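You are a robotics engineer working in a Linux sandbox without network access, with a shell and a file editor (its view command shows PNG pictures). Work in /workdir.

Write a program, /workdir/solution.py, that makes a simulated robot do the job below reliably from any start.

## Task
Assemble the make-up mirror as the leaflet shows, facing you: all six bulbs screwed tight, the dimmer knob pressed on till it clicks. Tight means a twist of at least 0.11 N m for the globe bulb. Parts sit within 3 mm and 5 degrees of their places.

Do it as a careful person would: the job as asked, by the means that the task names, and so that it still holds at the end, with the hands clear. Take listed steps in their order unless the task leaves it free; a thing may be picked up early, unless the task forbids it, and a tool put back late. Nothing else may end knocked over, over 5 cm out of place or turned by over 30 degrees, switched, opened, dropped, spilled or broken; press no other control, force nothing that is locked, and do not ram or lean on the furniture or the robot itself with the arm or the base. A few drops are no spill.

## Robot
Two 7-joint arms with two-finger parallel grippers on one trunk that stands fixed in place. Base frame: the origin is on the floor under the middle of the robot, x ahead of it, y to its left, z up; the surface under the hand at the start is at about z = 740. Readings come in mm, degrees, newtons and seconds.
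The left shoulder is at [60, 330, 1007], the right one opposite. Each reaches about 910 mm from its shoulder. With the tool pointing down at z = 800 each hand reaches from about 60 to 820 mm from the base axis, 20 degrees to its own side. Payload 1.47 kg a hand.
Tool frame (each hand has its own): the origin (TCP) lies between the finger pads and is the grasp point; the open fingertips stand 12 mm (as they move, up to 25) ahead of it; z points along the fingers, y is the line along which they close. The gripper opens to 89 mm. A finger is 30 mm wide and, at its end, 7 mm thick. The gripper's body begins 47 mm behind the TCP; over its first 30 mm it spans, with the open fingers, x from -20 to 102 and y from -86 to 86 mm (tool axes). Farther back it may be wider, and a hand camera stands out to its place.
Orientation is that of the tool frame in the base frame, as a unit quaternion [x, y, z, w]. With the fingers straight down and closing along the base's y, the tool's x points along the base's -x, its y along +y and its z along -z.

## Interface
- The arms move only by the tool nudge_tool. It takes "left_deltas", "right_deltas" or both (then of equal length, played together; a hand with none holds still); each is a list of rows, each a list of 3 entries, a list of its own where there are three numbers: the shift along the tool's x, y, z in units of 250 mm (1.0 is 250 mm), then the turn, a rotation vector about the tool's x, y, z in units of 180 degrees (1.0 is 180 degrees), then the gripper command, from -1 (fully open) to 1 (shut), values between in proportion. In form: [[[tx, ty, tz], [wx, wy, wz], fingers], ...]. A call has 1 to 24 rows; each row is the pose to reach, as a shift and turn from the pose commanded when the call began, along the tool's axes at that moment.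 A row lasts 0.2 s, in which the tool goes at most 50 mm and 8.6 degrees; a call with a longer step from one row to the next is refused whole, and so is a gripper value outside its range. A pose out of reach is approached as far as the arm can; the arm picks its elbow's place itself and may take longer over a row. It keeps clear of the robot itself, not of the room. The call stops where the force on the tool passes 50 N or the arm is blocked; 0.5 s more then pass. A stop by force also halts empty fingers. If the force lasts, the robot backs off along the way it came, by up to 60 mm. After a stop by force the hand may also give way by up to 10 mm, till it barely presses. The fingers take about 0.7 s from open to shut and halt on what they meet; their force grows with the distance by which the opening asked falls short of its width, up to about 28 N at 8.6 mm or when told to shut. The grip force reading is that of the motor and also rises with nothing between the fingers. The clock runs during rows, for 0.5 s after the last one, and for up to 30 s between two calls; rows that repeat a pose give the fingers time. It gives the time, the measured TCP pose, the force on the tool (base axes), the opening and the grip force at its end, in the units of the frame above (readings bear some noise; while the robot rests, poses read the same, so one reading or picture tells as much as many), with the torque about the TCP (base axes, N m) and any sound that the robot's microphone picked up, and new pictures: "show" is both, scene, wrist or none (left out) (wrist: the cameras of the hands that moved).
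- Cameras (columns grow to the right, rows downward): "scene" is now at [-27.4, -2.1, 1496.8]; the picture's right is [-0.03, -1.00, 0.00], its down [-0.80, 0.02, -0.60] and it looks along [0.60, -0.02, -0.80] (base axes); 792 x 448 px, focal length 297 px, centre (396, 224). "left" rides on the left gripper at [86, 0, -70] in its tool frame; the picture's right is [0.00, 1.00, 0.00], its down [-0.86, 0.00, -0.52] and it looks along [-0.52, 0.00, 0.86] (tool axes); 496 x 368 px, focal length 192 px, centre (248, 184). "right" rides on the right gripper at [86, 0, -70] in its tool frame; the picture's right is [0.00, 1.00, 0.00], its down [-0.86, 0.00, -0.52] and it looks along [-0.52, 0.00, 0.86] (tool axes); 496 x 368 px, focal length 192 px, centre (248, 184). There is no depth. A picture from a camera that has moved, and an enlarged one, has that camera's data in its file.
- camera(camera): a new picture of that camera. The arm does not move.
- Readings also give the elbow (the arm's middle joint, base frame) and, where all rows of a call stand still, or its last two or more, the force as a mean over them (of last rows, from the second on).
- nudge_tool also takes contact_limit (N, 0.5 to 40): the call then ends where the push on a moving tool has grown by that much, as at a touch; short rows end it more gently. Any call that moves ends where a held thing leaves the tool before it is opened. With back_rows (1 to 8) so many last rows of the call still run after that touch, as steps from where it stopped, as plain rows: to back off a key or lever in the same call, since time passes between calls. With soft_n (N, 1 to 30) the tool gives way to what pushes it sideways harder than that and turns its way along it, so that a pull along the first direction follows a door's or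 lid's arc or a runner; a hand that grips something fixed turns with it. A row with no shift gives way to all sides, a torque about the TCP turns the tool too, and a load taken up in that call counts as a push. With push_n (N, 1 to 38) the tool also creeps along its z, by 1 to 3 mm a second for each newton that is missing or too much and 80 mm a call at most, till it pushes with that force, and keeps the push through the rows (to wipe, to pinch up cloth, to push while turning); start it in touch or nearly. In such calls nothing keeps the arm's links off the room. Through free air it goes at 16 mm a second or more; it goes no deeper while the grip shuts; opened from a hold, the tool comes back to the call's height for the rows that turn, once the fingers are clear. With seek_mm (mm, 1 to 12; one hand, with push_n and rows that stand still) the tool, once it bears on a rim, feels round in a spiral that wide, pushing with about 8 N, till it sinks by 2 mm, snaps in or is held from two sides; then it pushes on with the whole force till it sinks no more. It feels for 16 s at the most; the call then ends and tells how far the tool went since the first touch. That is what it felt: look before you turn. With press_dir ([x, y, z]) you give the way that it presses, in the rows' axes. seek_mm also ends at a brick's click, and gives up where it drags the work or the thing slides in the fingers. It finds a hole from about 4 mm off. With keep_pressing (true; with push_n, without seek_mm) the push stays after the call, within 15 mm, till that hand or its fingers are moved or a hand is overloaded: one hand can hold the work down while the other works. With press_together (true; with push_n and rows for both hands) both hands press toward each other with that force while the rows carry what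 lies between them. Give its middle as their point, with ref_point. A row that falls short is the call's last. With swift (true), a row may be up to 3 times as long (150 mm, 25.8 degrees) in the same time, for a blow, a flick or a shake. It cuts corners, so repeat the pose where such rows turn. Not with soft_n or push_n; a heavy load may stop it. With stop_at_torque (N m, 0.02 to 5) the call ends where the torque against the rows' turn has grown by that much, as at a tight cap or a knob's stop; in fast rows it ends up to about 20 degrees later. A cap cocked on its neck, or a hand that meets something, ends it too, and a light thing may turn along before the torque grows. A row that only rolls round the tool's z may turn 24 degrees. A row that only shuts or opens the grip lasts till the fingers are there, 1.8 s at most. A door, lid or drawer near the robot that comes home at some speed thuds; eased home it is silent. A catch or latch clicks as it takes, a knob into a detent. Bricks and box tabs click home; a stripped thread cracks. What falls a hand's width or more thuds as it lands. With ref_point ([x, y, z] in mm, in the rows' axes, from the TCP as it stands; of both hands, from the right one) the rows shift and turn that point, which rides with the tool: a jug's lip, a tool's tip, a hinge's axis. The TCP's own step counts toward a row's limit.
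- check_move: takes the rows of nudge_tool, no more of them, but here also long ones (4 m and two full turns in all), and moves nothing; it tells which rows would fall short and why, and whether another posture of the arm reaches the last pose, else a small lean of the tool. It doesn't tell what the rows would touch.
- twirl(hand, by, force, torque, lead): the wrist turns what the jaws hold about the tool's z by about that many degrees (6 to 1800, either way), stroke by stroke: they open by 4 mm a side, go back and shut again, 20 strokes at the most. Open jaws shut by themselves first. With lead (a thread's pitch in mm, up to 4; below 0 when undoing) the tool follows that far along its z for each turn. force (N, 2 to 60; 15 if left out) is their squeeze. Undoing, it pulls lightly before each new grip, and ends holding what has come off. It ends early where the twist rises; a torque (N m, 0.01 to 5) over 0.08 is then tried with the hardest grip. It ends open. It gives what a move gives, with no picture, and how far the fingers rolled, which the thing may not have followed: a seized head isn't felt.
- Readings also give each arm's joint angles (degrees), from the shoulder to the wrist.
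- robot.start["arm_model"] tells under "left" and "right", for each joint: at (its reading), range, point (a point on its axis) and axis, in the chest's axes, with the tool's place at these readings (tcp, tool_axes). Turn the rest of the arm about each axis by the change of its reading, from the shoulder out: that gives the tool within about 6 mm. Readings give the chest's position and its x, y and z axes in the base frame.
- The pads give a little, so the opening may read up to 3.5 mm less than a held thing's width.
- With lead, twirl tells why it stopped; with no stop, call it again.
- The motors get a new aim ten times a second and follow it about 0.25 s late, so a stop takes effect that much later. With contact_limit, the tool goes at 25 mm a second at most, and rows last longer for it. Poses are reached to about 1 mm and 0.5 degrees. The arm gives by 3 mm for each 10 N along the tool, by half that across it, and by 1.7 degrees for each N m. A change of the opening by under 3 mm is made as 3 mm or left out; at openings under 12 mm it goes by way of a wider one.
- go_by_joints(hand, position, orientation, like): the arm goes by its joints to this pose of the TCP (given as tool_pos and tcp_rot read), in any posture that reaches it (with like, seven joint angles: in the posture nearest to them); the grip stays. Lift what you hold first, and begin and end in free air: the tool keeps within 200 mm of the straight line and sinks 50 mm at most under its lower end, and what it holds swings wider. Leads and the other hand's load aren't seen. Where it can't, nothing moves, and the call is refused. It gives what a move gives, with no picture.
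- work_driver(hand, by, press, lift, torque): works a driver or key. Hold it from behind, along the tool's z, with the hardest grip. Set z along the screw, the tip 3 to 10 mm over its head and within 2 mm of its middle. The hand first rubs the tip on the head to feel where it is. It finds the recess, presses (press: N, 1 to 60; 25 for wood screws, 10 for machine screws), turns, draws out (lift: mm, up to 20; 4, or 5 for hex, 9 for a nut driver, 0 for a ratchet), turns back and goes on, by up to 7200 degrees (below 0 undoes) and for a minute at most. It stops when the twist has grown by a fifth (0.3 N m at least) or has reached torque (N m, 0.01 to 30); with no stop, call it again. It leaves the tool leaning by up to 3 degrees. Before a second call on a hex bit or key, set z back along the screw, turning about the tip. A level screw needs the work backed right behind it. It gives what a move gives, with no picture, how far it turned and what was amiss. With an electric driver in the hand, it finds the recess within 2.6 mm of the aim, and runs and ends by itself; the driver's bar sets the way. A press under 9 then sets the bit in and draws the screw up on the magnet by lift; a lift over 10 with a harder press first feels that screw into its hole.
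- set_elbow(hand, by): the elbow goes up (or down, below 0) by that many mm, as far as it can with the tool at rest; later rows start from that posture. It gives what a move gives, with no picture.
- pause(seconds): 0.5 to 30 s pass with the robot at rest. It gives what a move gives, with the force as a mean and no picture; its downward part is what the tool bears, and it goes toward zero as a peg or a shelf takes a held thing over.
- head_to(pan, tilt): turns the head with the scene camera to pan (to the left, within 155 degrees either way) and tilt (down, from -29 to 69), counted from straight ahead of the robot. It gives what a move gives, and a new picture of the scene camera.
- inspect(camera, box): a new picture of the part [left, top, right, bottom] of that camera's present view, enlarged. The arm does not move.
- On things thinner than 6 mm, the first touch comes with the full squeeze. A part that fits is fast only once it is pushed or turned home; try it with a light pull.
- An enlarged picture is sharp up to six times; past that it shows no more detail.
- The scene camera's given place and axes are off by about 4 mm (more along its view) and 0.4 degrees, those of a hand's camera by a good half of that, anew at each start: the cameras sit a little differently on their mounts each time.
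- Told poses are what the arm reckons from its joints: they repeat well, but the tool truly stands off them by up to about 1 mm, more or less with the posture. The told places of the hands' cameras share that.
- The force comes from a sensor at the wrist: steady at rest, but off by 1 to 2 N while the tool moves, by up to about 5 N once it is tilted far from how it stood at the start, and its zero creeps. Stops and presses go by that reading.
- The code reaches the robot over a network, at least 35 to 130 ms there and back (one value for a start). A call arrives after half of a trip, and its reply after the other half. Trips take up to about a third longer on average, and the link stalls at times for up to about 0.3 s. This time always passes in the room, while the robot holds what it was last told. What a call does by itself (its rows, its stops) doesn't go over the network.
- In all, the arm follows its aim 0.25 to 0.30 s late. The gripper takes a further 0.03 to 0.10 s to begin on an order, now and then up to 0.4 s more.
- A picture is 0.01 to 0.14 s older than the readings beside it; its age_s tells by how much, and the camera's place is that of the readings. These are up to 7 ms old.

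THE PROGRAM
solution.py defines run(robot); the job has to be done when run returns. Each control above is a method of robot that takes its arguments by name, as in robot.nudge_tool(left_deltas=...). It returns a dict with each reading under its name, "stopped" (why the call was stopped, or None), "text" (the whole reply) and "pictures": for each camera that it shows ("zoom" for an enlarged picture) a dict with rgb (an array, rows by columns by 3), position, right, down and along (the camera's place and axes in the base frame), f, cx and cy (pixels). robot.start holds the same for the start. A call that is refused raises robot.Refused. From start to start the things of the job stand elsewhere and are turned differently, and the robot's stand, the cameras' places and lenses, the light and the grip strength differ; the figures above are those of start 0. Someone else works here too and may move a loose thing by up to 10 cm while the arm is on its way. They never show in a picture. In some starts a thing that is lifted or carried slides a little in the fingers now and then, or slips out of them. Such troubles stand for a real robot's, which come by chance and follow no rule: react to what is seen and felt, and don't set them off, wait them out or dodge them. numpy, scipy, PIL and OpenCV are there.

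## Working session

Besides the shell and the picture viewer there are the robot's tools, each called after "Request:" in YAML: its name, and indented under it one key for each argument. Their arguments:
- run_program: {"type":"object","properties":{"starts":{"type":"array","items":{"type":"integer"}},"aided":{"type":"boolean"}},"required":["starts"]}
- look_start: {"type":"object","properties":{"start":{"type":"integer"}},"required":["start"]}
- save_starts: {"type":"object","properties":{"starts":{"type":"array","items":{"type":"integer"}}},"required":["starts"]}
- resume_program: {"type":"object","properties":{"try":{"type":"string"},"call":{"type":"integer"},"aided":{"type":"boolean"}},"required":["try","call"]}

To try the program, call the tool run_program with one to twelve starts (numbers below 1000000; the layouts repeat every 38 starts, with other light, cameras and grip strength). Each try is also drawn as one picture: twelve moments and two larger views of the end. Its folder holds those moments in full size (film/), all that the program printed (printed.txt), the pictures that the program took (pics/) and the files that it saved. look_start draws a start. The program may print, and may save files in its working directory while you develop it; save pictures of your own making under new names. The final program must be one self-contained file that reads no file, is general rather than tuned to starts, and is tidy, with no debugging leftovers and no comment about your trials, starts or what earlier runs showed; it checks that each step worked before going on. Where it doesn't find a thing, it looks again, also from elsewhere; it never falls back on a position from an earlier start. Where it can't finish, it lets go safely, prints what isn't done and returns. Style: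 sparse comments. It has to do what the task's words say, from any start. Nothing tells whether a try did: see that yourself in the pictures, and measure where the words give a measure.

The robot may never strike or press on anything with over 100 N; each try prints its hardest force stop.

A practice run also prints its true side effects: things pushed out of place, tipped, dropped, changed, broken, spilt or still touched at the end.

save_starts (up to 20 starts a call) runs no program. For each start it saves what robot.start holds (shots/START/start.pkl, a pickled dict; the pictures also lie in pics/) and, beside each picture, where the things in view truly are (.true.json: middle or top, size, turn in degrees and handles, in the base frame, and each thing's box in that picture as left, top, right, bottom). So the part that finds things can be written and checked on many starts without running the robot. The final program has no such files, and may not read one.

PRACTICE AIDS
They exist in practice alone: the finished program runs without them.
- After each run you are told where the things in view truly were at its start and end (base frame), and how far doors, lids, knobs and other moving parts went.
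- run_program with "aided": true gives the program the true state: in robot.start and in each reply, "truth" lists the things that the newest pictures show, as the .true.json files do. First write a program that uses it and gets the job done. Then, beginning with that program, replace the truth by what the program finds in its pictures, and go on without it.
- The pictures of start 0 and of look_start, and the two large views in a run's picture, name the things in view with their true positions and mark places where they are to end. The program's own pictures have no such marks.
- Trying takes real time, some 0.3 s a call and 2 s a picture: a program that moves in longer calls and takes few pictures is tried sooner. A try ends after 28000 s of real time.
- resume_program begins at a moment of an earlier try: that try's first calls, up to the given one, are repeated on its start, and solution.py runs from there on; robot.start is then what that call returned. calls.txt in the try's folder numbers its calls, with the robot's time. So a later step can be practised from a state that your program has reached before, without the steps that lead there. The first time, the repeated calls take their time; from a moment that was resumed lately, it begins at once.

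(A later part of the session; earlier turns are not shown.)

```bash
cd /workdir && cat src/c_picture.py src/d_parts.py
```

```text
# ---------------------------------------------------------------- pictures

# Weights on a picture's layers (light, red over blue, magenta over green) that tell a thing from its ground.
ANY, GOLD, PINK, WOOD = (0, 0, 0), (0, .6, -.5), (0, 0, 1), (0, 1, 0)
PALE, DARK, SHADE = (1, -.5, 0), (-.5, -1, 0), (-1, 0, 0)
LAYERS = np.float32([[1 / 3, 1, 1], [1 / 3, 0, -2], [1 / 3, -1, 1]])


def camera_pose(shot):
    return pose(shot['position'], np.array([shot['right'], shot['down'], shot['along']]).T)


class Picture:
    def __init__(self, shot, camera):
        self.camera, self.told = camera, camera_pose(shot)
        self.f, self.middle = shot['f'], np.array([shot['cx'], shot['cy']]) - .5
        self.colours = cv2.GaussianBlur(shot['rgb'].astype('f4'), (0, 0), .8) + 12
        self.layers = np.log(self.colours) @ LAYERS

    @property
    def pose(self):
        return self.told @ twist(self.camera.mount)

    def project(self, points, view=None):
        v = apply(inv(self.pose) if view is None else view, points)
        return self.middle + self.f * v[..., :2] / np.maximum(v[..., 2:], 1)

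    def shows(self, pixels, border=3):
        return ((pixels > border) & (pixels < np.array(self.layers.shape[1::-1]) - 1 - border)).all(-1)

    def at(self, pixels, plain=False):
        grid = np.ascontiguousarray(pixels, 'f4').reshape(len(pixels), -1, 2)
        values = cv2.remap(self.colours if plain else self.layers, grid, None, cv2.INTER_LINEAR, borderMode=cv2.BORDER_REPLICATE)
        return values.reshape(*pixels.shape[:-1], 3)

    def edges_near(self, pixels, normals, kinds, window):
        """How far along each normal the best edge of its kind lies, and its strength."""
        s = np.arange(-window - 1.5, window + 1.6, .5)
        strips = sum(self.at(pixels[:, None] + normals[:, None] * s[:, None] + d * normals[:, None, ::-1] * [1, -1], True)
                     for d in (-1.5, 0, 1.5))
        strips = strips / strips.mean(1, keepdims=True) @ LAYERS
        strength, s = contrast(strips[:, :-4] - strips[:, 4:], kinds), s[2:-2]
        i = (np.tanh(strength / .6) * np.exp(-.5 * (s / window) ** 2))[:, 1:-1].argmax(1) + 1
        n = np.arange(len(i))
        for _ in range(2):
            i = np.clip(i + np.sign(strength[n, i + 1] - strength[n, i - 1]).astype(int) *
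                        (strength[n, i] < np.maximum(strength[n, i - 1], strength[n, i + 1])), 1, len(s) - 2)
        a, b, c = strength[n, i - 1], strength[n, i], strength[n, i + 1]
        return s[i] + .25 * np.clip((a - c) / np.minimum(a - 2 * b + c, -1e-6), -2, 2), b

    def scale(self, point):
        """Pixels to the mm at this point."""
        return self.f / max(apply(inv(self.pose), point)[2], 20)

    def on_plane(self, pixel, point, normal=Z):
        T = self.pose
        ray = T[:3, :3] @ np.r_[(pixel - self.middle) / self.f, 1]
        return T[:3, 3] + ray * ((point - T[:3, 3]) @ normal) / (ray @ normal)

    def from_above(self, centre, reach, cell):
        """The points of a level grid, what the picture shows there, and which of them it shows."""
        s = np.arange(-reach, reach + 1, cell)
        points = np.asarray(centre) + np.dstack([*np.meshgrid(s, s, indexing='ij'), np.zeros((len(s), len(s)))])
        pixels = self.project(points)
        return points, self.at(pixels), self.shows(pixels)

    def trace(self, edges, T):
        """Where a thing's edges fall: those in view, their pixels and their outward normals."""
        view = inv(self.pose) @ T
        u, along, out = (self.project(edges[:, :3] + .1 * d, view) for d in (0, edges[:, 3:6], edges[:, 6:9]))
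        normals = unit((along - u)[:, ::-1] * [1, -1])
        normals *= np.sign(((out - u) * normals).sum(1))[:, None]
        ok = self.shows(u)
        return edges[ok], u[ok], normals[ok]

    def eye(self, T):
        return apply(inv(T), self.pose[:3, 3])


class Camera:
    """A camera, with the correction found for how it sits on its mount."""

    def __init__(self, job, name, carrier):
        self.job, self.name, self.carrier = job, name, carrier
        self.lens = job.state['pictures'][name]
        self.size = np.array(self.lens['rgb'].shape[1::-1])
        self.offset = inv(carrier()) @ camera_pose(self.lens)
        self.mount = np.zeros(6)

    def pixels(self, points):
        v = apply(inv(self.carrier() @ self.offset), points)
        return [self.lens['cx'], self.lens['cy']] + self.lens['f'] * v[..., :2] / np.maximum(v[..., 2:], 20)

    def zoom(self, middle, half):
        middle = np.clip(middle, half, self.size - half)
        box = [int(round(b)) for b in np.r_[middle - half, middle + half]]
        return self.job.call('inspect', camera=self.name, box=box)['pictures']['zoom']

    def look(self, points, margin):
        """A picture enlarged to show these points and so many mm round them."""
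        u = self.pixels(np.reshape(points, (-1, 1, 3)) + margin * np.vstack([np.eye(3), -np.eye(3)])).reshape(-1, 2)
        u = np.clip(u, 0, self.size)
        part = np.clip((np.ptp(u, axis=0) / self.size).max(), 1 / 6, 1)
        return Picture(self.zoom((u.min(0) + u.max(0)) / 2, self.size * part / 2), self)

    def overview(self, points):
        """One sharp picture of these points, put together from four enlarged ones."""
        u = np.clip(self.pixels(points), 0, self.size)
        low, span = u.min(0), np.ptp(u, axis=0)
        half = self.size * min((span / self.size).max() / 4 + .005, .5)
        shots = [self.zoom(low + span * corner, half) for corner in ([.25, .25], [.75, .25], [.25, .75], [.75, .75])]
        f = shots[0]['f']
        k = f / self.lens['f']
        middle = ([self.lens['cx'], self.lens['cy']] - low) * k
        canvas = np.zeros((*(span[::-1] * k).astype(int), 3), np.uint8)
        for shot in shots:
            s = f / shot['f']
            place = np.c_[s * np.eye(2), middle - .5 - s * (np.array([shot['cx'], shot['cy']]) - .5)]
            cv2.warpAffine(np.ascontiguousarray(shot['rgb'], np.uint8), place, canvas.shape[1::-1], canvas,
                           borderMode=cv2.BORDER_TRANSPARENT)
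        return Picture({**shots[0], 'rgb': canvas, 'cx': middle[0], 'cy': middle[1]}, self)


# Edges are rows of: point, direction along the edge, direction out of the thing, layer weights.

def edge_rows(points, along, out, kind):
    points = np.asarray(points, float)
    return np.hstack([points, *(np.broadcast_to(v, points.shape) for v in (along, out, kind))])


def spokes(n):
    a = np.arange(n) * 2 * np.pi / n
    return np.c_[np.cos(a), np.sin(a), np.zeros(n)]


def line(a, b, out, kind, n=6):
    a, b = np.array(a, float), np.array(b, float)
    return edge_rows(a + (b - a) * np.linspace(.1, .9, n)[:, None], unit(b - a), out, kind)


def ring(centre, radius, kind, n=24, sense=1):
    out = spokes(n)
    return edge_rows(centre + radius * out, np.cross(Z, out), sense * out, kind)


def oblong(centre, half, kind, n=6, sense=1):
    return np.vstack([line(centre + (out + side) * (*half, 0), centre + (out - side) * (*half, 0), sense * out, kind, n)
                      for out, side in ((X, Y), (-X, Y), (Y, X), (-Y, X))])


def drum(eye, centre, radius, height, kind, n=24):
    """The outline of an upright cylinder whose top has this centre."""
    top, foot = ring(centre, radius, kind, n), ring(centre - height * Z, radius, kind, n)
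    facing = ((eye - top[:, :3]) * top[:, 6:9]).sum(1) > 0
    rows = [top[~facing], foot[facing]]
    off = (eye - centre) * [1, 1, 0]
    if norm(off) > 3 * radius and norm(off) * height > .3 * radius * abs(eye[2] - centre[2]):
        cos = radius / norm(off)
        for s in (1, -1):
            out = unit(off) * cos + s * np.cross(Z, unit(off)) * np.sqrt(1 - cos ** 2)
            rows.append(line(centre + radius * out, centre + radius * out - height * Z, out, kind, 3))
    return np.vstack(rows)


def block(eye, centre, half, kind, n=6, rounding=0):
    """The outline of a box."""
    centre, half, rows = np.array(centre, float), np.array(half, float), []
    for a, b, c in ((X, Y, Z), (Y, Z, X), (Z, X, Y)):
        for u, v in ((a, b), (a, -b), (-a, b), (-a, -b)):
            middle = centre + (u + v) * (half - rounding)
            if ((eye - middle) @ u > 0) != ((eye - middle) @ v > 0):
                out = unit(np.cross(c, eye - middle))
                out *= np.sign(out @ (u + v))
                middle += rounding * out
                rows.append(line(middle - c * half, middle + c * half, out, kind, max(2, int(n * (c @ half) / half.max()))))
    return np.vstack(rows)


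def hoop(eye, centre, radius, thickness, kind, n=24):
    """Both outlines of a ring of round section."""
    rows = []
    for sense in (1, -1):
        e = ring(centre, radius, kind, n)
        out = unit(np.cross(e[:, 3:6], eye - e[:, :3]))
        out *= sense * np.sign((out * e[:, 6:9]).sum(1))[:, None]
        rows.append(edge_rows(e[:, :3] + thickness * out, e[:, 3:6], out, kind))
    return np.vstack(rows)


def ball(eye, radius, kind, n=32):
    view = pointing((0, 0, 0), eye, np.cross(eye, (.3, .5, .1)))
    sink = radius ** 2 / norm(eye)
    out = apply(view, spokes(n))
    return edge_rows(sink * unit(eye) + np.sqrt(radius ** 2 - sink ** 2) * out, np.cross(unit(eye), out), out, kind)


def contrast(difference, kinds):
    """How much a step in the layers, from outside to inside, looks like each edge."""
    kinds = kinds.reshape(len(kinds), *[1] * (difference.ndim - 2), 3).astype('f4')
    return np.where(kinds.any(-1), (difference * kinds).sum(-1), norm(difference * np.float32([1, .7, .5])))


def match(picture, outline, poses, reach, cell=2):
    """The best of these poses, each tried shifted in its own plane: (score from 0 to 1, pose)."""
    best = (-1, poses[0])
    k = picture.scale(poses[0][:3, 3])
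    s = np.arange(-(reach // cell), reach // cell + 1) * cell * k
    shifts = np.dstack(np.meshgrid(s, s)).reshape(-1, 2).astype('f4')
    for T in poses:
        every = outline(picture.eye(T))
        edges, u, normals = picture.trace(every, T)
        if len(edges) < max(6, .4 * len(every)):
            continue
        inner, outer = (picture.at((u + d * normals).astype('f4')[:, None] + shifts) for d in np.array([-1, 1]) * max(1.5, .8 * cell * k))
        scores = np.tanh(contrast(inner - outer, edges[:, 9:]) / .3).sum(0) / max(len(edges), .75 * len(every))
        if scores.max() > best[0]:
            best = (scores.max(), T, shifts[scores.argmax()])
    if len(best) == 2:
        return best
    score, T, moved = best
    return score, pose(picture.on_plane(picture.project(T[:3, 3]) + moved, T[:3, 3], T[:3, 2]), T[:3, :3])


def evidence(picture, outline, T):
    """How much more the picture speaks for a thing's edges than against them."""
    edges, u, normals = picture.trace(outline(picture.eye(T)), T)
    if not len(edges):
        return 0
    step = normals * max(1.5, picture.scale(T[:3, 3]))
    return (np.tanh(contrast(picture.at(u - step) - picture.at(u + step), edges[:, 9:]) / .25) - .4).sum()


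def fit(pictures, outline, T, spread, slack=3., mount=None):
    """Refines a pose till the outline lies on the pictures' edges: (share of it that does, pose).

    spread holds the pose's doubt along and about its own axes; mount, if given, that of the camera's mount."""
    camera, share = pictures[0].camera, 0
    doubt = np.r_[spread, np.zeros(6) if mount is None else mount]
    free, values, first = np.flatnonzero(doubt), np.zeros(12), camera.mount
    for narrowing in (1, .8, .6, .4, .25, .15, 0, 0):
        now, rows, hits = T @ twist(values[:6]), [np.c_[np.diag(1 / doubt[free]), -values[free] / doubt[free]]], []
        for picture in pictures:
            edges, u, normals = picture.trace(outline(picture.eye(now)), now)
            if len(edges) < 6:
                continue
            k = picture.scale(now[:3, 3])
            close = max(1.2, .35 * k)
            window = max(2 * close, slack * narrowing * k)
            miss, strength = picture.edges_near(u, normals, edges[:, 9:], window)
            weight = np.clip(strength / .15 - .3, 0, 1) / (1 + (2.5 * miss / window) ** 2) / close
            hits.append((np.abs(miss) < close) & (strength > .06))
            slopes = []
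            for step in np.eye(12)[free] * .05:
                lens = picture.told @ twist(picture.camera.mount + step[6:] * (picture.camera is camera))
                view = inv(lens) @ T @ twist(values[:6] + step[:6])
                slopes.append(((picture.project(edges[:, :3], view) - u) * normals).sum(1) / .05)
            rows.append(np.column_stack(slopes + [miss]) * weight[:, None])
        if not hits:
            break
        rows = np.vstack(rows)
        values[free] += np.linalg.lstsq(rows[:, :-1], rows[:, -1], rcond=None)[0]
        camera.mount, share = first + values[6:], np.concatenate(hits).mean()
    return share, T @ twist(values[:6])


def blobs(picture, kind, radius, centre, reach, count):
    """Places on a level plane where the picture stands out from its surroundings."""
    cell = max(2, radius / 10)
    points, layers, seen = picture.from_above(centre, reach + 2 * radius, cell)
    value = layers @ np.float32(kind)
    value = cv2.GaussianBlur(value, (0, 0), .55 * radius / cell) - cv2.GaussianBlur(value, (0, 0), 1.3 * radius / cell)
    size = int(radius / cell) | 1
    peaks = (value >= cv2.dilate(value, np.ones((size, size)))) & seen & (norm(points - centre) < reach) & (value > .02)
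    return points[peaks][np.argsort(-value[peaks])][:count]


# ---------------------------------------------------------------- the parts

BOARD_TOP, HOLDER_TOP, FRAME_REST = TABLE + 8, TABLE + 21, TABLE + 41
TABLE_HALF, TABLE_DEPTH = 615, 820

# The frame's origin is the middle of its plate: x across, y up, z out of its face.
SOCKETS = np.array([(x, y, 25.) for y in (90, 0, -90) for x in (-74, 74)])
TONGUE_END = np.array([0, -182., 0])
# The foot's origin is under its middle: x to its right, y to its back.
SLOT, RING, SHAFT = np.array([0, 29, 54.]), np.array([-60, -18.2, 20]), np.array([66, -22, 20.])
SEATS = {'knob': shift(SHAFT + 19 * Z), 'dish': shift(RING + 26 * Z), 'frame': pose((0, 29, 204), np.array([X, Z, -Y]).T)}
# A board's origin is the middle of its floor; y points to the side with the holders.
HOLDERS = np.array([(x, 30, 13.) for x in (-75, -15, 45)])
# A bulb's origin is the centre of its globe; z points to its base.
GLOBE, BULB_TIP = 20., 41.

SHAPES = {
    'bulb': [(shift(0, 0, 0), (0, 0, 0), GLOBE), (shift(0, 0, 19), (0, 0, 0), 10.5), (shift(0, 0, 31), (0, 0, 4), 7)],
    'knob': [(shift(0, 0, -9), (13, 9), 0)],
    'dish': [(shift(0, 0, -13), (28, 13), 0)],
    'foot': [(shift(0, 0, 10), (100, 57.5, 10), 0), (shift(SLOT - 17 * Z), (33, 17, 17), 0),
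             (shift(RING + 2.5 * Z), (25, 2.5), 0), (shift(SHAFT + 7 * Z), (3, 7), 0)],
    'frame': [(shift(0, 0, 0), (98, 120, 9), 0), (shift(0, -151, 0), (23, 31, 9), 0)]
    + [(shift(s - 8 * Z), (11, 8), 0) for s in SOCKETS],
    'rest': [(shift(0, -35, -35), (95, 155, 6), 0)] + [(shift(0, y, -21), (88, 13, 12), 0) for y in (95, -92)],
    'board': [(shift(0, 0, -2.5), (110, 75, 5.5), 0)],
    'holder': [(shift(0, 0, -6.5), (13.7, 6.5), 0)],
    'leaflet': [(turn(Y, 20) @ shift(15, 0, 142), (15, 212, 142), 0), (shift(145, 0, 130), (55, 212, 135), 0)],
}


def socket_outline(eye, n=16):
    return drum(eye, np.zeros(3), 11.05, 13.7, GOLD, n)


def mouth_outline(eye):
    """A socket seen from close by."""
    near = unit(eye * [1, 1, 0])
    lip, floor = ring(-1.4 * Z, 7.4, GOLD, 24, -1), ring(-14.4 * Z, 7.4, GOLD, 24, -1)
    return np.vstack([drum(eye, -.4 * Z, 11.5, 13.6, GOLD, 32), ring(np.zeros(3), 8.7, ANY, 24),
                      lip[lip[:, :3] @ near > 4], floor[floor[:, :3] @ near < -4]])


def collar_outline(out):
    """What is seen of a socket past a bulb whose globe stands so far out."""
    def outline(eye):
        rows = np.vstack([drum(eye, -.4 * Z, 11.5, 13.6, GOLD, 40), ring(np.zeros(3), 8.7, ANY, 32)])
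        return rows[~behind_bulb(out * Z + rows[:, :3] * [1, 1, -1], out * Z + eye * [1, 1, -1], .8)]
    return outline


def frame_outline(eye, n=16):
    return np.vstack([socket_outline(eye - s, n) + np.r_[s, np.zeros(9)] for s in SOCKETS])


def foot_outline(eye):
    dots = [ring(SHAFT + 18.5 * heading(210 - 40 * k), .5 + .18 * k, SHADE, 4) for k in range(3, 7)]
    return np.vstack([oblong(SLOT, (32.8, 16.9), GOLD, 6), oblong(SLOT, (23.6, 9.7), SHADE, 5),
                      hoop(eye, RING + 2.8 * Z, 22.5, 2.3, GOLD, 16), block(eye, (0, 0, 10), (100, 57.5, 10), PALE, 12, 3)]
                     + dots * int(norm(eye) < 400))


def knob_outline(eye):
    rim = ring(-2.2 * Z, 13, np.add(GOLD, (.6, 0, 0)), 32)
    return np.vstack([rim] + [ring(np.zeros(3), 11.6, ANY, 16)] * int(norm(eye) < 400))


def dish_outline(eye):
    return np.vstack([drum(eye, np.zeros(3), 28, 16, PINK, 32), ring(np.zeros(3), 24.2, ANY, 16)])


def tongue_outline(eye):
    return np.vstack([line((23 * s, -182, 9), (23 * s, -122, 9), s * X, PALE, 8) for s in (1, -1)]
                     + [line((-23, -182, 9), (23, -182, 9), -Y, PALE, 6)])


def holder_outline(eye):
    return np.vstack([ring(np.zeros(3), 7.7, SHADE, 20), ring(np.zeros(3), 13.7, ANY, 20)])


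def board_outline(eye):
    return block(eye, (0, 0, -2.5), (110, 75, 5.5), DARK, 14)


def table_outline(eye):
    return oblong(np.array([TABLE_DEPTH / 2, 0, 0]), (TABLE_DEPTH / 2, TABLE_HALF), WOOD, 30)


def leaflet_outline(eye):
    return np.vstack([line((0, -210, 0), (0, 210, 0), -X, PALE, 24)] +
                     [line((0, 210 * s, 0), (22, 210 * s, 60), s * Y, PALE, 5) for s in (1, -1)])


def globe_outline(eye):
    return ball(eye, GLOBE, PALE)


def limb_outline(eye):
    """A globe seen from close by, where its shaded parts may be darker than the ground."""
    return ball(eye, GLOBE, ANY, 48)


def behind_bulb(points, eye, margin):
    way = points[:, None] + unit(eye - points[:, None]) * np.arange(1, 60, 1.5)[:, None]
    body = np.interp(way[..., 2], [15, 16, 21, 26.4, 26.5, 39, 42, 43], [0, 12, 9.5, 9, 6.4, 6.4, 0, -1])
    return ((norm(way) < GLOBE + margin / 2) | (norm(way[..., :2]) < body + margin)).any(1)


def bulb_outline(eye):
    near = unit(eye * [1, 1, 0] + 1e-6)
    side, rows = np.cross(Z, near), []
    for r0, h0, r1, h1, kind, n in ((12, 16, 9.5, 21, PALE, 3), (9.5, 21, 9, 26.5, PALE, 4), (6.4, 27, 6.4, 38.5, ANY, 5)):
        cos = (r0 - (r0 - r1) / (h1 - h0) * (eye[2] - h0)) / (eye @ near)
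        for out in [cos * near + s * np.sqrt(1 - cos ** 2) * side for s in (1, -1) if abs(cos) < .9]:
            rows.append(line(r0 * out + h0 * Z, r1 * out + h1 * Z, out, kind, n))
    rim, joint = ring(26.5 * Z, 9, PALE, 24), ring(26.5 * Z, 6.4, PALE, 16, -1)
    if eye[2] < 26.5:
        rows.append(rim[rim[:, :3] @ near > 1])
    else:
        rows += [rim[rim[:, :3] @ near < -1], joint[joint[:, :3] @ near > 1]]
    dome = ball(eye - 35.6 * Z, 6.8, ANY, 20) + np.r_[35.6 * Z, np.zeros(9)]
    rows = np.vstack([ball(eye, GLOBE, PALE, 40), *rows, dome[dome[:, 2] > 38.5]])
    return rows[~behind_bulb(rows[:, :3], eye, -.3) & ((rows[:, 2] < 15.5) | (norm(rows[:, :3]) > GLOBE + .1))]


def held_outline(eye):
    """A bulb seen past its globe."""
    near, rows = unit(eye * [1, 1, 0]), []
    for radius, height, least, most in ((8.95, 26.5, .5, 2), (6.05, 39.45, .5, 2), (6.75, 38.2, -.1, .5)):
        rim = ring(height * Z, radius, ANY, 40)
        rows.append(rim[(rim[:, 6:9] @ near > least) & (rim[:, 6:9] @ near < most)])
    rows = np.vstack(rows)
    return np.vstack([limb_outline(eye), rows[~behind_bulb(rows[:, :3], eye, -2)]])
```

```bash
cd /workdir && cat src/e_find.py; ls runs/030_start6 runs/030_start6/film; cat dev/lg.sh
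```

```text
# ---------------------------------------------------------------- finding things

def best(found):
    return max(found, key=lambda f: f[0], default=(0, None))


def spun(point, yaws, anchor=(0, 0, 0)):
    return [shift(point) @ turn(Z, yaw) @ shift(np.negative(anchor)) for yaw in yaws]


def within(T, half, points):
    return (np.abs(apply(inv(T), points)[..., :2]) < half).all(-1)


def level(point, z):
    return np.array([point[0], point[1], z])


def settle(picture, outline, T, yaw=2):
    """Refines the pose of something that stands level at a known height."""
    return fit([picture], outline, T, (5, 5, .3, .05, .05, yaw), 4)


def find_table(picture):
    """The middle of the table's front edge."""
    point = np.array([280, 0, TABLE])
    for way in (Y, X, Y):
        point = max((point + s * way for s in range(-260, 261, 3)), key=lambda p: evidence(picture, table_outline, shift(p)))
    return point


def find_cloth(picture, centre, reach):
    """Boxes round large pink heaps."""
    points, layers, seen = picture.from_above(level(centre, TABLE + 20), reach, 8)
    pink = layers @ np.float32(PINK)
    count, labels = cv2.connectedComponents(((pink > np.median(pink[seen]) + .45) & seen).astype('u1'))
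    heaps = [points[labels == i] for i in range(1, count) if (labels == i).sum() > 130]
    return [(shift((h.min(0) + h.max(0)) / 2), (*np.ptp(h, axis=0)[:2] / 2, 50), 0) for h in heaps]


def find_frame(picture, centre, reach):
    spots = blobs(picture, GOLD, 9, level(centre, FRAME_REST + 19), reach + 120, 20)
    layout, guesses = SOCKETS * [1, 1, 0], []
    for a in spots:
        for b in spots[np.abs(norm(spots - a) - 90) < 8]:
            yaw = np.degrees(np.arctan2(*(a - b)[1::-1])) - 90
            for socket in layout[:4]:
                T = spun(level(a, FRAME_REST), [yaw], socket)[0]
                misses = norm(apply(T, layout)[:, None, :2] - spots[:, :2]).min(1)
                guesses.append((np.exp(-(misses / 10) ** 2).sum(), T))
    score, T = best(match(picture, frame_outline, [T @ turn(Z, a) for a in (-2, 0, 2)], 8)
                    for _, T in sorted(guesses, key=lambda g: -g[0])[:6])
    if T is None:
        return score, T
    T = settle(picture, frame_outline, T)[1]
    return score, best((match(picture, tongue_outline, [F], 2)[0], F) for F in (T, T @ turn(Z, 180)))[1]


def find_foot(picture, centre, reach, free):
    spots = [p for p in blobs(picture, GOLD, 20, level(centre, TABLE + 42), reach + 30, 12) if free(p)][:4]
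    score, T = best(match(picture, foot_outline, spun(p, range(0, 360, 10), SLOT - 12 * Z), 16, 4) for p in spots)
    if T is None:
        return score, T
    score, T = match(picture, foot_outline, [T @ turn(Z, a) for a in range(-8, 9, 2)], 8)
    return score, settle(picture, foot_outline, T)[1]


def find_boards(picture, centre, reach, free):
    found = []
    for p in [p for p in blobs(picture, DARK, 60, level(centre, BOARD_TOP), reach, 12) if free(p)][:5]:
        score, T = match(picture, board_outline, spun(p, range(-90, 90, 6)), 60, 6)
        score, T = match(picture, board_outline, [T @ turn(Z, a) for a in range(-4, 5, 2)], 8)
        if score > .4:
            found.append((score, settle(picture, board_outline, T)[1]))
    return distinct(found, 140)[:2]


def holders_on(picture, board):
    """The three holders' mouths, whichever way round the board lies."""
    def score(places):
        return sum(match(picture, holder_outline, [shift(p)], 2, 1)[0] for p in places)
    return max((apply(board, HOLDERS * [a, b, 1]) for a in (1, -1) for b in (1, -1)), key=score)


def find_leaflet(picture, centre, reach):
    score, T = best(match(picture, leaflet_outline, spun(level(centre, TABLE) + (x, y, 0), range(-24, 25, 4)), 48, 8)
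                    for x in range(0, reach, 100) for y in range(-reach, reach + 1, 100))
    return match(picture, leaflet_outline, [T @ turn(Z, a) for a in range(-4, 5)], 16)


def find_round(picture, outline, kind, radius, top, centre, reach, free):
    spots = [p for p in blobs(picture, kind, radius, level(centre, top - 3), reach, 16) if free(p)][:6]
    cell = min(2, 3 / picture.scale(centre))
    return best(match(picture, outline, [shift(level(p, top))], .7 * radius, cell) for p in spots)


def find_globes(picture, centre, reach, free):
    spots = [p for p in blobs(picture, PALE, GLOBE, level(centre, TABLE + 27), reach, 60) if free(p)]
    eye = picture.pose[:3, 3]
    found = [match(picture, globe_outline, [shift(p + unit(eye - p) * d) for d in (0, -8, 10, 22)], 14) for p in spots]
    return distinct([f for f in found if f[0] > .4], 30)


def distinct(found, apart):
    kept = []
    for score, T in sorted(found, key=lambda f: -f[0]):
        if all(norm(T[:3, 3] - K[:3, 3]) > apart for _, K in kept):
            kept.append((score, T))
    return kept


def bulb_at(centre, axis):
    return pointing(centre, axis, np.cross(axis, (.1, .2, 1)))


def fit_globe(picture, centre):
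    """Refines a globe's place: (share of its outline that fits, centre)."""
    view = pointing(centre, centre - picture.pose[:3, 3], X + .3 * Y)
    share, T = fit([picture], globe_outline, view, (4, 4, 15, 0, 0, 0), 3.5)
    return share, T[:3, 3]


def bulb_axis(views, guess=None):
    """The way from globe to base that suits these (picture, globe centre) best: (score, axis)."""
    def score(axis):
        return sum(evidence(picture, bulb_outline, bulb_at(centre, axis)) for picture, centre in views)

    def around(axis, step, n):
        T = bulb_at(np.zeros(3), axis)
        return [(T @ twist((0, 0, 0, a * step, b * step, 0)))[:3, 2] for a in range(-n, n + 1) for b in range(-n, n + 1)]

    axes = around(guess, 8, 2) if guess is not None else [
        heading(a) * np.sin(t) - Z * np.cos(t) for t in np.radians([0, 18, 36, 54, 70, 85, 100, 115, 130, 150])
        for a in np.linspace(0, 360, int(1 + 40 * np.sin(t)), endpoint=False)]
    leads = sorted(axes, key=score)[-3:]
    return best((score(a), a) for lead in leads for a in around(lead, 3, 2))


def fit_bulb(picture, T, doubt=6):
    return fit([picture], bulb_outline, T, (2, 2, 2, doubt, doubt, 0), 2.5)


def fit_limb(picture, T, reach=12):
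    """Finds a globe that lies close before the camera; its turn stays."""
    view = pointing(T[:3, 3], T[:3, 3] - picture.pose[:3, 3], picture.pose[:3, 0])
    axis = T[:3, 2] @ view[:3, :3]

    def outline(eye):
        rows = ball(eye, GLOBE, ANY, 64)
        return rows[rows[:, 6:9] @ axis < .75]

    guesses = [view] + [match(picture, outline, [view @ shift(0, 0, d)], reach, .7)[1] for d in range(-reach, reach + 1, 3)]
    share, view = max((fit([picture], outline, guess, (2, 2, 4, 0, 0, 0), 1.2) for guess in guesses),
                      key=lambda f: f[0] - .012 * norm(f[1][:3, 3] - T[:3, 3]))
    return share, pose(view[:3, 3], T[:3, :3])


def fit_carried(picture, T):
    """Finds a bulb that is held from the side."""
    share, T = fit_limb(picture, T)
    return share, fit([picture], lambda eye: bulb_outline(eye) * (np.arange(12) < 9), T, (.2, .2, .2, 6, 6, 0), 2.5)[1]


def fit_held(picture, T):
    """Finds a bulb that is held end on."""
    T = fit_limb(picture, T)[1]
    leans = [T @ twist((0, 0, 0, a, b, 0)) for a in np.arange(-12, 13, 1.5) for b in np.arange(-12, 13, 1.5)]
    tips = distinct([(evidence(picture, held_outline, L), L @ shift(40 * Z)) for L in leans], 2.5)[:4]
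    found = [fit([picture], held_outline, L, (1, 1, 1, 3, 3, 0), 1) for L in [T] + [tip @ shift(-40 * Z) for _, tip in tips]]
    return max(found, key=lambda f: f[0] - .004 * angle(f[1][:3, 2], T[:3, 2]))


def fit_collar(picture, B):
    """Finds the socket that a bulb points into: (share of it that fits, how far the globe stands out)."""
    def collar(out):
        return B @ shift(0, 0, out) @ turn(X, 180)
    out = max(np.arange(25, 47, .5), key=lambda out: match(picture, collar_outline(out), [collar(out)], 1, .5)[0])
    M = match(picture, collar_outline(out), [collar(out)], 2, .5)[1]
    share, M = fit([picture], collar_outline(out), M, (1, 1, 2, 0, 0, 0), 1.2)
    return share, apply(inv(B), picture.on_plane(picture.project(M[:3, 3]), B[:3, 3], B[:3, 0]))[2]


def pointer_yaw(picture, T):
    """The knob's pose, turned so that its y runs along the dark pointer."""
    yaws = np.arange(0, 360., 1)
    rays = np.array([apply(T @ turn(Z, yaw), np.outer(np.linspace(4.5, 10, 8), Y)) for yaw in yaws])
    light = picture.at(picture.project(rays))[..., 0].mean(1)
    dark = np.maximum(0, (np.median(light) + light.min()) / 2 - light)
    first = yaws[light.argmin()]
    off = wrap(yaws - first)
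    return T @ turn(Z, first + np.average(off, weights=dark * (np.abs(off) < 20) + 1e-9))


def fit_foot(picture, T):
    return settle(picture, foot_outline, T)


def fit_dish(picture, T):
    return fit([picture], dish_outline, T, (3, 3, 1.5, 3, 3, 0), 4)


def fit_knob(picture, T):
    share, T = fit([picture], knob_outline, T, (3, 3, 1, 1.5, 1.5, 0), 3.5)
    return share, pointer_yaw(picture, T)
runs/030_start6:
calls.txt
film
film.png
log.txt
pics
printed.txt
solution.py
state_c133.pkl
state_c242.pkl
state_c27.pkl
state_c339.pkl
state_c387.pkl
state_c42.pkl
state_c434.pkl
state_c502.pkl
state_c548.pkl
state_c71.pkl
state_c92.pkl

runs/030_start6/film:
00_0s.png
01_35s.png
02_72s.png
03_109s.png
04_162s.png
05_228s.png
06_313s.png
07_432s.png
08_597s.png
09_701s.png
10_822s.png
11_938s.png
# usage: lg.sh run from to [width]
sed -n "${2:-1},${3:-\$}p" /workdir/runs/$1/log.txt | sed 's/ q=\[[^]]*\]//; s/the force on the tool changed by as much as was asked.*/TOUCH/; s/ (left hand)//; s/ (right hand)//' | cut -c1-${4:-170}
```

```bash
cd /workdir && sh dev/lg.sh 030_start6 1 185 200
```

```text
#1 t=1.1 head L pan=0 tilt=52 p=[478.8 419.6 984.5] F=[0.0 -0.2 0.2] T=[0.02 0.00 0.00] op=88.8 
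>> survey
#2 t=5.1 go_b L  p=[315.7 366.4 1102.3] F=[-0.1 0.2 0.0] T=[-0.03 -0.01 0.00] op=88.8 
#3 t=8.8 go_b R  p=[316.5 -366.0 1102.7] F=[0.0 0.1 -0.2] T=[-0.02 0.00 0.00] op=88.8 
    frame at [343.1 95.5 788.8] err [4.1 0.5 -0.2] yaw -3.5/-3.0 tilt 0.0/0 (#8)
    foot at [577.7 87.4 767.0] err [2.7 -0.6 -0.0] yaw 144.9/145.0 tilt 0.0/0 (#8)
    knob at [441.0 -185.8 757.0] err [2.0 1.2 -0.0] yaw 0.0/27.0 tilt 0.0/0 (#8)
    dish at [388.1 392.8 761.0] err [6.1 -1.2 0.0] yaw -0.0/175.0 tilt 0.0/0 (#8)
    bulb 9 at [412.1 -213.3 757.3] err [-5.9 7.7 -6.7] yaw -26.6/60.0 tilt 0.0/69 (#8)
    bulb 10 at [505.8 -253.2 757.3] err [-4.2 10.8 -6.7] yaw -26.6/-56.0 tilt 0.0/69 (#8)
    bulb 11 at [546.2 305.6 757.3] err [15.2 -7.4 -10.7] yaw -26.6/58.0 tilt 0.0/90 (#8)
    bulb 12 at [515.8 368.9 757.3] err [2.8 8.9 -6.7] yaw -26.6/-76.0 tilt 0.0/69 (#8)
    bulb 13 at [523.7 -193.4 757.3] err [-0.3 -10.4 -6.7] yaw -26.6/-5.0 tilt 0.0/69 (#8)
    bulb 14 at [430.4 293.6 757.3] err [16.4 -5.4 -6.7] yaw -26.6/-169.0 tilt 0.0/69 (#8)
>> calibrate left
#9 t=15.2 nudg7 L  p=[345.3 126.4 1020.1] F=[-0.2 0.2 0.4] T=[-0.03 -0.03 0.00] op=88.8 
#11 t=17.1 nudg6 L  p=[345.8 127.0 1020.3] F=[0.1 0.0 0.4] T=[-0.01 0.02 0.00] op=88.8 
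#13 t=18.9 nudg6 L  p=[346.0 127.3 1020.3] F=[0.1 0.2 0.3] T=[-0.04 0.02 0.01] op=88.8 
   mount [-0.7   1.26 -1.6  -0.03 -0.11 -0.06]
    frame at [337.5 94.1 788.7] err [-1.5 -0.9 -0.3] yaw -3.2/-3.0 tilt 0.0/0 (#14)
#15 t=22.8 go_b L  p=[315.7 366.1 1103.2] F=[0.1 0.1 0.1] T=[-0.01 0.02 0.00] op=88.8 
>> calibrate right
#16 t=26.5 go_b R  p=[339.7 124.5 1021.5] F=[0.1 0.1 0.0] T=[-0.02 0.02 0.00] op=88.8 
#18 t=29.2 nudg6 R  p=[339.3 125.4 1020.2] F=[0.0 0.3 -0.2] T=[-0.05 0.00 0.00] op=88.8 
#20 t=31.0 nudg6 R  p=[339.7 125.0 1020.5] F=[0.0 0.2 -0.1] T=[-0.04 0.01 0.00] op=88.8 
   mount [ 1.01  0.29 -1.23 -0.11 -0.02 -0.03]
    frame at [338.8 94.4 788.7] err [-0.2 -0.6 -0.3] yaw -3.1/-3.0 tilt 0.0/0 (#21)
#22 t=34.9 go_b R  p=[316.3 -366.2 1102.3] F=[0.3 0.2 -0.2] T=[-0.03 0.05 0.00] op=88.8 
>> survey
    frame at [338.8 94.3 788.9] err [-0.2 -0.7 -0.1] yaw -3.1/-3.0 tilt 0.0/0 (#27)
    foot at [575.0 87.5 766.9] err [0.0 -0.5 -0.1] yaw 145.2/145.0 tilt 0.0/0 (#27)
    knob at [440.1 -187.3 757.0] err [1.1 -0.3 -0.0] yaw 0.0/27.0 tilt 0.0/0 (#27)
    dish at [381.7 392.6 761.0] err [-0.3 -1.4 0.0] yaw -0.0/175.0 tilt 0.0/0 (#27)
    bulb 15 at [412.1 -215.4 757.3] err [-5.9 5.6 -6.7] yaw -26.6/60.0 tilt 0.0/69 (#27)
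    bulb 16 at [505.8 -255.2 757.3] err [-4.2 8.8 -6.7] yaw -26.6/-56.0 tilt 0.0/69 (#27)
    bulb 17 at [540.2 305.6 757.3] err [9.2 -7.4 -10.7] yaw -26.6/58.0 tilt 0.0/90 (#27)
    bulb 18 at [521.8 -193.4 757.3] err [-2.2 -10.4 -6.7] yaw -26.6/-5.0 tilt 0.0/69 (#27)
    bulb 19 at [509.8 368.9 757.3] err [-3.2 8.9 -6.7] yaw -26.6/-76.0 tilt 0.0/69 (#27)
    bulb 20 at [424.0 295.1 757.3] err [10.0 -3.9 -6.7] yaw -26.6/-169.0 tilt 0.0/69 (#27)
== saved c27 at call 27
>> turn_foot
>> take left foot
#28 t=41.4 go_b L  p=[558.3 63.0 861.0] F=[0.3 0.1 0.6] T=[-0.01 0.04 0.00] op=88.8 
#29 t=42.4 nudg2 L  p=[559.3 64.8 859.7] F=[0.2 0.0 0.1] T=[-0.02 0.03 0.01] op=44.4 
#31 t=43.4 nudg1 L  p=[557.6 64.2 821.2] F=[0.1 0.3 0.0] T=[-0.05 0.03 0.00] op=44.4 
#32 t=45.6 nudg8 L contact_limit=5 p=[558.0 64.6 789.2] F=[0.4 -0.1 0.3] T=[0.00 0.06 0.01] op=44.4 
#33 t=47.2 nudg1 L  p=[558.9 63.8 789.5] F=[0.2 -0.4 0.4] T=[-0.20 -0.33 0.03] op=34.0 
   grasp [-0.7 -28.9 51.1] axis [-0.00 -0.00 -1.00] tool [0.00 0.00 -1.00]
#34 t=48.5 nudg3 L  p=[558.0 65.1 797.3] F=[-0.5 0.1 -10.3] T=[-0.22 0.15 0.03] op=34.0 
#35 t=53.9 nudg24 L  p=[584.7 74.2 807.1] F=[0.4 -0.2 6.1] T=[-0.20 0.44 -1.06] op=36.4 
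#36 t=55.3 nudg4 L  p=[549.9 70.6 806.3] F=[10.0 4.8 13.1] T=[-0.10 -0.15 -0.15] op=34.0 
#37 t=56.1 nudg1 L  p=[545.2 67.5 805.6] F=[15.2 4.6 21.5] T=[0.16 -0.31 0.21] op=34.0 
#38 t=58.7 nudg10 L  p=[539.5 64.2 793.2] F=[15.5 3.4 24.3] T=[0.07 -0.39 0.17] op=34.0 
#39 t=59.7 nudg1 L  p=[531.0 64.7 782.7] F=[6.4 1.9 12.8] T=[0.00 -0.48 0.15] op=49.6 
#40 t=60.9 nudg3 L  p=[523.9 65.8 834.0] F=[-0.2 0.4 0.2] T=[-0.06 -0.01 -0.01] op=47.6 
>> look_at_foot left
#41 t=63.1 nudg7 L  p=[491.7 33.8 885.1] F=[0.9 -0.6 -0.4] T=[0.09 0.08 0.13] op=88.8 
    foot at [499.2 65.6 766.8] err [-0.8 -0.4 -0.2] yaw -91.1/-91.0 tilt 0.0/0 (#42)
== saved c42 at call 42
>> fit_knob
#43 t=66.3 go_b L  p=[315.7 366.2 1102.6] F=[0.4 0.0 0.3] T=[0.00 0.06 0.00] op=88.8 
>> look_round right
#44 t=69.2 go_b R  p=[411.4 -163.8 911.7] F=[0.5 0.2 0.5] T=[-0.01 0.09 -0.03] op=88.8 
#45 t=70.2 nudg2 R  p=[411.1 -162.7 910.4] F=[0.5 0.2 0.4] T=[-0.01 0.09 -0.03] op=88.8 
    knob at [438.9 -188.4 757.0] err [-0.1 -1.4 -0.0] yaw -0.0/27.0 tilt 0.0/0 (#49)
    bulb 16 at [509.8 -263.8 764.3] err [-0.2 0.2 0.3] yaw -142.9/-56.0 tilt 68.8/69 (#49)
    bulb 18 at [523.6 -185.1 764.7] err [-0.4 -2.1 0.7] yaw -15.1/-5.0 tilt 69.6/69 (#49)
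    bulb 15 at [417.3 -221.1 764.6] err [-0.7 -0.1 0.6] yaw -122.5/60.0 tilt 69.3/69 (#49)
>> take right knob
#51 t=78.2 go_b R  p=[406.3 -223.0 840.7] F=[0.0 -0.1 -0.1] T=[0.04 -0.02 -0.01] op=88.8 
#52 t=79.2 nudg2 R  p=[406.8 -223.0 840.7] F=[-0.3 -0.3 0.0] T=[0.04 -0.03 0.00] op=36.8 
#54 t=80.1 nudg1 R  p=[418.4 -209.2 808.2] F=[-0.1 -0.2 -0.1] T=[0.04 -0.02 0.00] op=36.8 
#55 t=82.3 nudg8 R contact_limit=5 p=[429.1 -198.6 778.7] F=[-0.3 -0.5 0.1] T=[0.03 -0.03 0.00] op=36.8 
#56 t=83.3 nudg1 R  p=[428.9 -198.1 779.1] F=[-0.2 0.7 1.2] T=[0.09 -0.04 -0.02] op=26.0 
   grasp [6.4 -0.3 18.6] axis [0.48 -0.00 -0.88] tool [0.32 0.35 -0.88]
#57 t=85.0 nudg5 R  p=[428.9 -198.0 833.6] F=[0.0 -0.4 -0.4] T=[0.07 -0.02 0.00] op=26.0 
>> check_hold right
   grasp [6.6 0.2 18.8] axis [0.48 -0.00 -0.88]
    knob at [438.7 -187.4 811.7] err [-0.3 -0.4 -0.3] yaw 27.5/28.0 tilt 0.4/0 (#58)
#59 t=86.5 go_b R  p=[514.5 -146.0 897.8] F=[-0.3 -0.6 -0.2] T=[0.06 -0.02 0.01] op=26.0 
#60 t=87.7 go_b R  p=[570.9 -84.0 985.3] F=[-0.4 -0.1 -1.1] T=[0.04 -0.06 0.02] op=26.0 
#61 t=89.6 go_b R  p=[598.3 11.3 1140.2] F=[0.5 -0.4 0.1] T=[0.03 0.06 0.06] op=25.6 
#62 t=92.0 go_b R  p=[471.4 14.3 867.1] F=[1.0 0.4 0.0] T=[-0.04 0.14 -0.07] op=25.6 
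#64 t=93.5 nudg4 R  p=[470.8 13.5 819.0] F=[0.8 0.6 0.0] T=[-0.06 0.12 -0.06] op=25.6 
>> check_hold right
   grasp [6.6 0.2 18.8] axis [0.48 -0.00 -0.88]
    knob at [475.1 -0.7 797.2] err [0.1 -0.7 0.2] yaw -91.1/-83.0 tilt 0.1/2 (#65)
#66 t=94.9 nudg3 R  p=[470.7 13.8 808.6] F=[0.5 0.6 -0.1] T=[-0.07 0.07 -0.04] op=25.6 
#67 t=98.1 nudg13 R contact_limit=2.5 p=[471.4 13.7 793.6] F=[0.8 0.5 1.1] T=[-0.04 0.09 -0.05] op=25.6 stopped in row 13: TOUCH
#68 t=100.3 nudg8 R push_n=12 p=[471.9 14.0 792.7] F=[-2.1 -2.9 12.2] T=[-0.31 0.11 -0.10] op=25.6 
#69 t=102.5 nudg8 R push_n=18 p=[471.8 14.2 791.6] F=[-3.9 -4.8 17.1] T=[-0.42 0.12 -0.15] op=25.6 heard: snap
#70 t=104.0 nudg1 R  p=[471.8 14.2 791.5] F=[0.6 0.4 0.1] T=[-0.04 0.09 -0.05] op=36.4 
#71 t=105.2 nudg3 R  p=[461.6 42.2 840.9] F=[0.5 0.2 -0.3] T=[-0.05 0.07 -0.04] op=36.4 
== saved c71 at call 71
>> fit_dish
#72 t=108.9 go_b R  p=[316.1 -365.9 1102.6] F=[0.4 0.0 -0.4] T=[0.01 0.07 -0.01] op=36.4 
>> look_round left
#73 t=112.6 nudg13 L  p=[374.6 430.3 918.6] F=[0.2 0.3 0.1] T=[-0.05 0.07 -0.02] op=88.8 
    dish at [381.2 392.2 761.0] err [-0.8 -1.8 0.0] yaw 0.0/175.0 tilt 0.0/0 (#75)
    bulb 19 at [509.8 368.9 757.3] err [-3.2 8.9 -6.7] yaw -26.6/-76.0 tilt 0.0/69 (#75)
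    bulb 20 at [413.8 296.8 764.6] err [-0.2 -2.2 0.6] yaw 66.2/-169.0 tilt 70.1/69 (#75)
>> take left dish
#77 t=119.3 nudg5 L  p=[381.4 393.0 850.1] F=[-0.2 -0.1 0.2] T=[0.01 -0.01 -0.01] op=66.8 
#79 t=120.2 nudg1 L  p=[382.4 394.0 810.0] F=[0.3 0.3 0.0] T=[-0.05 0.05 0.00] op=66.8 
#80 t=122.4 nudg8 L contact_limit=5 p=[381.0 393.0 778.9] F=[0.3 -0.1 0.5] T=[0.01 0.05 0.00] op=66.8 
#81 t=124.1 nudg1 L  p=[381.5 393.0 779.1] F=[0.2 -0.2 0.4] T=[0.02 0.06 0.00] op=55.6 
   grasp [-0.3 -0.2 6.1] axis [0.01 -0.00 -1.00] tool [-0.00 -0.00 -1.00]
#82 t=125.7 nudg5 L  p=[382.2 392.6 834.3] F=[0.4 0.0 0.0] T=[-0.01 0.07 0.00] op=55.6 
>> check_hold left
   grasp [-1.2 0.4 7.4] axis [0.01 -0.01 -1.00]
    dish at [381.2 393.1 815.0] err [-0.8 -0.9 -1.0] yaw 0.0/175.0 tilt 0.7/1 (#83)
#84 t=128.4 go_b L  p=[480.1 124.2 867.9] F=[-0.2 0.1 -0.1] T=[-0.02 -0.01 0.00] op=55.6 
#86 t=129.9 nudg4 L  p=[481.3 125.7 819.4] F=[0.0 -0.1 -0.2] T=[0.00 0.01 0.00] op=55.6 
>> check_hold left
   grasp [-0.9 -0.4 7.0] axis [0.01 -0.01 -1.00]
    dish at [482.1 124.8 800.5] err [-0.9 -1.2 -1.5] yaw -91.2/84.0 tilt 0.5/0 (#87)
#88 t=131.2 nudg3 L  p=[480.0 126.1 801.1] F=[0.2 0.0 0.1] T=[-0.02 0.06 0.01] op=55.6 
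#89 t=133.6 nudg8 L contact_limit=2.5 p=[480.8 126.2 791.2] F=[0.1 0.0 0.2] T=[-0.01 0.02 0.00] op=55.6 stopped in row 8: TOUCH
#90 t=134.6 nudg1 L  p=[480.9 126.2 791.2] F=[-0.1 0.0 0.2] T=[-0.01 0.00 0.01] op=67.2 
#91 t=135.9 nudg3 L  p=[481.2 127.2 856.0] F=[0.0 0.0 0.0] T=[-0.02 0.02 0.00] op=67.2 
== saved c92 at call 92
>> fit_frame
#93 t=139.7 go_b L  p=[315.9 365.6 1102.4] F=[-0.2 0.1 0.1] T=[-0.04 0.00 0.00] op=67.2 
>> stand_bulb right bulb 15
>> take right bulb 15
#94 t=143.6 go_b R  p=[391.7 -201.5 849.8] F=[0.3 0.1 -0.1] T=[0.01 0.04 -0.01] op=36.4 
#95 t=144.6 nudg2 R  p=[393.0 -201.9 848.9] F=[0.5 0.1 -0.2] T=[-0.01 0.06 -0.01] op=50.4 
!! take: the bulb is not where it was
!! stand_bulb: the bulb is not where it was
>> stand_bulb right bulb 16
>> take right bulb 16
#97 t=147.3 nudg5 R  p=[481.5 -220.5 839.8] F=[0.5 0.2 0.0] T=[-0.02 0.06 -0.04] op=50.4 
#99 t=148.3 nudg1 R  p=[496.6 -233.3 807.4] F=[0.4 0.4 -0.3] T=[-0.05 0.05 -0.04] op=50.4 
#100 t=150.5 nudg8 R contact_limit=5 p=[503.8 -247.3 779.9] F=[0.6 0.5 -0.1] T=[-0.06 0.09 -0.05] op=50.4 
#101 t=152.0 nudg1 R  p=[503.6 -247.2 780.0] F=[0.8 0.2 0.1] T=[-0.02 0.11 -0.06] op=38.8 
   grasp [0.0 -0.4 14.4] axis [0.64 0.01 0.77] tool [0.24 -0.44 -0.87]
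#102 t=153.7 nudg5 R  p=[504.0 -246.5 834.9] F=[0.7 0.4 -0.2] T=[-0.04 0.10 -0.06] op=38.8 
>> check_hold right
   grasp [-0.1 0.2 14.9] axis [0.67 -0.00 0.75]
    bulb 16 at [512.0 -262.1 819.1] err [-1.0 -0.1 0.1] yaw -146.5/-32.0 tilt 71.7/69 (#103)
#104 t=157.5 nudg11 R  p=[439.5 -165.3 860.0] F=[0.3 -0.4 -1.5] T=[0.14 0.14 -0.02] op=38.8 
>> check_hold right
   grasp [0.1 0.0 15.0] axis [0.66 0.00 0.75]
    bulb 16 at [431.6 -159.2 838.5] err [-0.4 -0.2 0.5] yaw -116.5/-29.0 tilt 0.3/2 (#105)
#106 t=159.2 nudg4 R  p=[439.3 -165.1 815.7] F=[0.1 -0.2 -1.5] T=[0.12 0.12 -0.01] op=38.8 
#107 t=161.9 nudg10 R contact_limit=2.5 p=[439.3 -165.2 800.2] F=[0.2 -0.3 -0.7] T=[0.12 0.10 -0.02] op=38.8 stopped in row 10: TOUCH
#108 t=162.9 nudg1 R  p=[439.3 -165.2 800.1] F=[0.2 -0.4 -1.0] T=[0.11 0.10 -0.02] op=51.2 
#109 t=164.1 nudg3 R  p=[472.1 -193.3 848.6] F=[0.2 -0.3 -1.1] T=[0.11 0.11 -0.02] op=51.2 
>> stand_bulb right bulb 18
>> take right bulb 18
#110 t=169.3 nudg18 R  p=[512.2 -234.4 840.8] F=[-0.1 -0.3 -0.6] T=[0.10 -0.02 -0.01] op=51.2 
#112 t=170.2 nudg1 R  p=[515.1 -217.8 807.7] F=[0.1 -0.5 -0.8] T=[0.11 0.01 0.01] op=51.2 
#113 t=172.4 nudg8 R contact_limit=5 p=[518.6 -200.9 779.8] F=[-0.2 -0.3 -0.6] T=[0.09 -0.04 0.00] op=51.2 
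#114 t=174.1 nudg1 R  p=[518.5 -201.0 779.9] F=[0.0 -0.3 -0.7] T=[0.10 -0.01 0.00] op=39.2 
   grasp [-0.2 0.8 14.0] axis [0.63 0.00 0.78] tool [0.12 0.48 -0.87]
#115 t=175.7 nudg5 R  p=[518.8 -201.1 834.6] F=[-0.1 -0.4 -0.9] T=[0.11 -0.03 -0.02] op=39.2 
>> check_hold right
   grasp [-0.1 -0.1 14.1] axis [0.66 0.03 0.75]
    bulb 18 at [522.9 -184.7 819.4] err [-1.1 -1.7 0.4] yaw -16.7/-5.0 tilt 71.3/69 (#116)
#117 t=180.2 nudg15 R  p=[483.1 -157.4 859.2] F=[0.7 -0.1 0.1] T=[0.03 0.10 -0.02] op=39.2 
>> check_hold right
   grasp [0.1 -0.0 15.0] axis [0.66 0.02 0.75]
    bulb 18 at [491.7 -161.9 837.8] err [-0.3 -0.9 -0.2] yaw 63.5/94.0 tilt 0.2/3 (#118)
#119 t=181.9 nudg4 R  p=[482.1 -158.7 816.7] F=[0.6 -0.1 0.1] T=[0.03 0.10 -0.02] op=39.2 
#120 t=183.5 nudg10 R contact_limit=2.5 p=[482.6 -158.3 809.9] F=[0.0 0.6 0.1] T=[0.03 0.13 -0.04] op=39.2 stopped in row 5: TOUCH
#121 t=184.9 nudg4 R push_n=5 p=[482.6 -158.2 804.7] F=[0.3 0.2 0.1] T=[0.01 0.13 -0.05] op=39.2 
!! stand_bulb: a bulb does not go into its holder
!! fit_frame: a bulb does not go into its holder
Setback: a bulb does not go into its holder.
>> clear_hand left
>> clear_hand right
>> set_down right
#122 t=187.5 go_b R  p=[477.2 -119.2 908.2] F=[0.1 0.1 -0.5] T=[-0.01 0.02 -0.01] op=39.2 
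#123 t=189.1 go_b R  p=[519.3 -201.9 841.2] F=[-0.2 -0.4 -0.7] T=[0.09 -0.03 -0.02] op=39.2 
#124 t=190.3 nudg3 R  p=[519.7 -201.0 798.2] F=[0.1 -0.4 -0.7] T=[0.10 -0.01 -0.01] op=39.2 
#125 t=192.0 nudg12 R contact_limit=2.5 p=[519.6 -200.5 780.4] F=[0.0 -0.5 -0.7] T=[0.10 -0.01 0.00] op=39.2 stopped in row 6: TOUCH
#126 t=193.0 nudg1 R  p=[519.6 -200.5 780.4] F=[0.0 -0.4 -0.5] T=[0.09 -0.01 0.00] op=48.8 
#127 t=196.2 nudg5 R contact_limit=15 p=[513.3 -230.2 838.1] F=[0.0 -0.3 -0.6] T=[0.09 -0.01 -0.01] op=48.8 
>> survey
#128 t=199.1 go_b R  p=[316.2 -365.7 1102.3] F=[0.3 0.3 -0.4] T=[-0.04 0.06 0.00] op=48.8 
    frame at [338.7 94.4 789.0] err [-0.3 -0.6 -0.0] yaw -3.1/-3.0 tilt 0.0/0 (#133)
    bulb 21 at [432.3 -158.9 778.3] err [0.3 0.1 0.3] yaw -26.6/-29.0 tilt 0.0/0 (#133)
    bulb 22 at [406.1 -223.3 757.3] err [-8.9 4.7 -6.7] yaw -26.6/60.0 tilt 0.0/69 (#133)
    bulb 23 at [540.2 305.6 757.3] err [9.2 -7.4 -10.7] yaw -26.6/58.0 tilt 0.0/90 (#133)
    bulb 24 at [509.8 368.9 757.3] err [-3.2 8.9 -6.7] yaw -26.6/-76.0 tilt 0.0/69 (#133)
```

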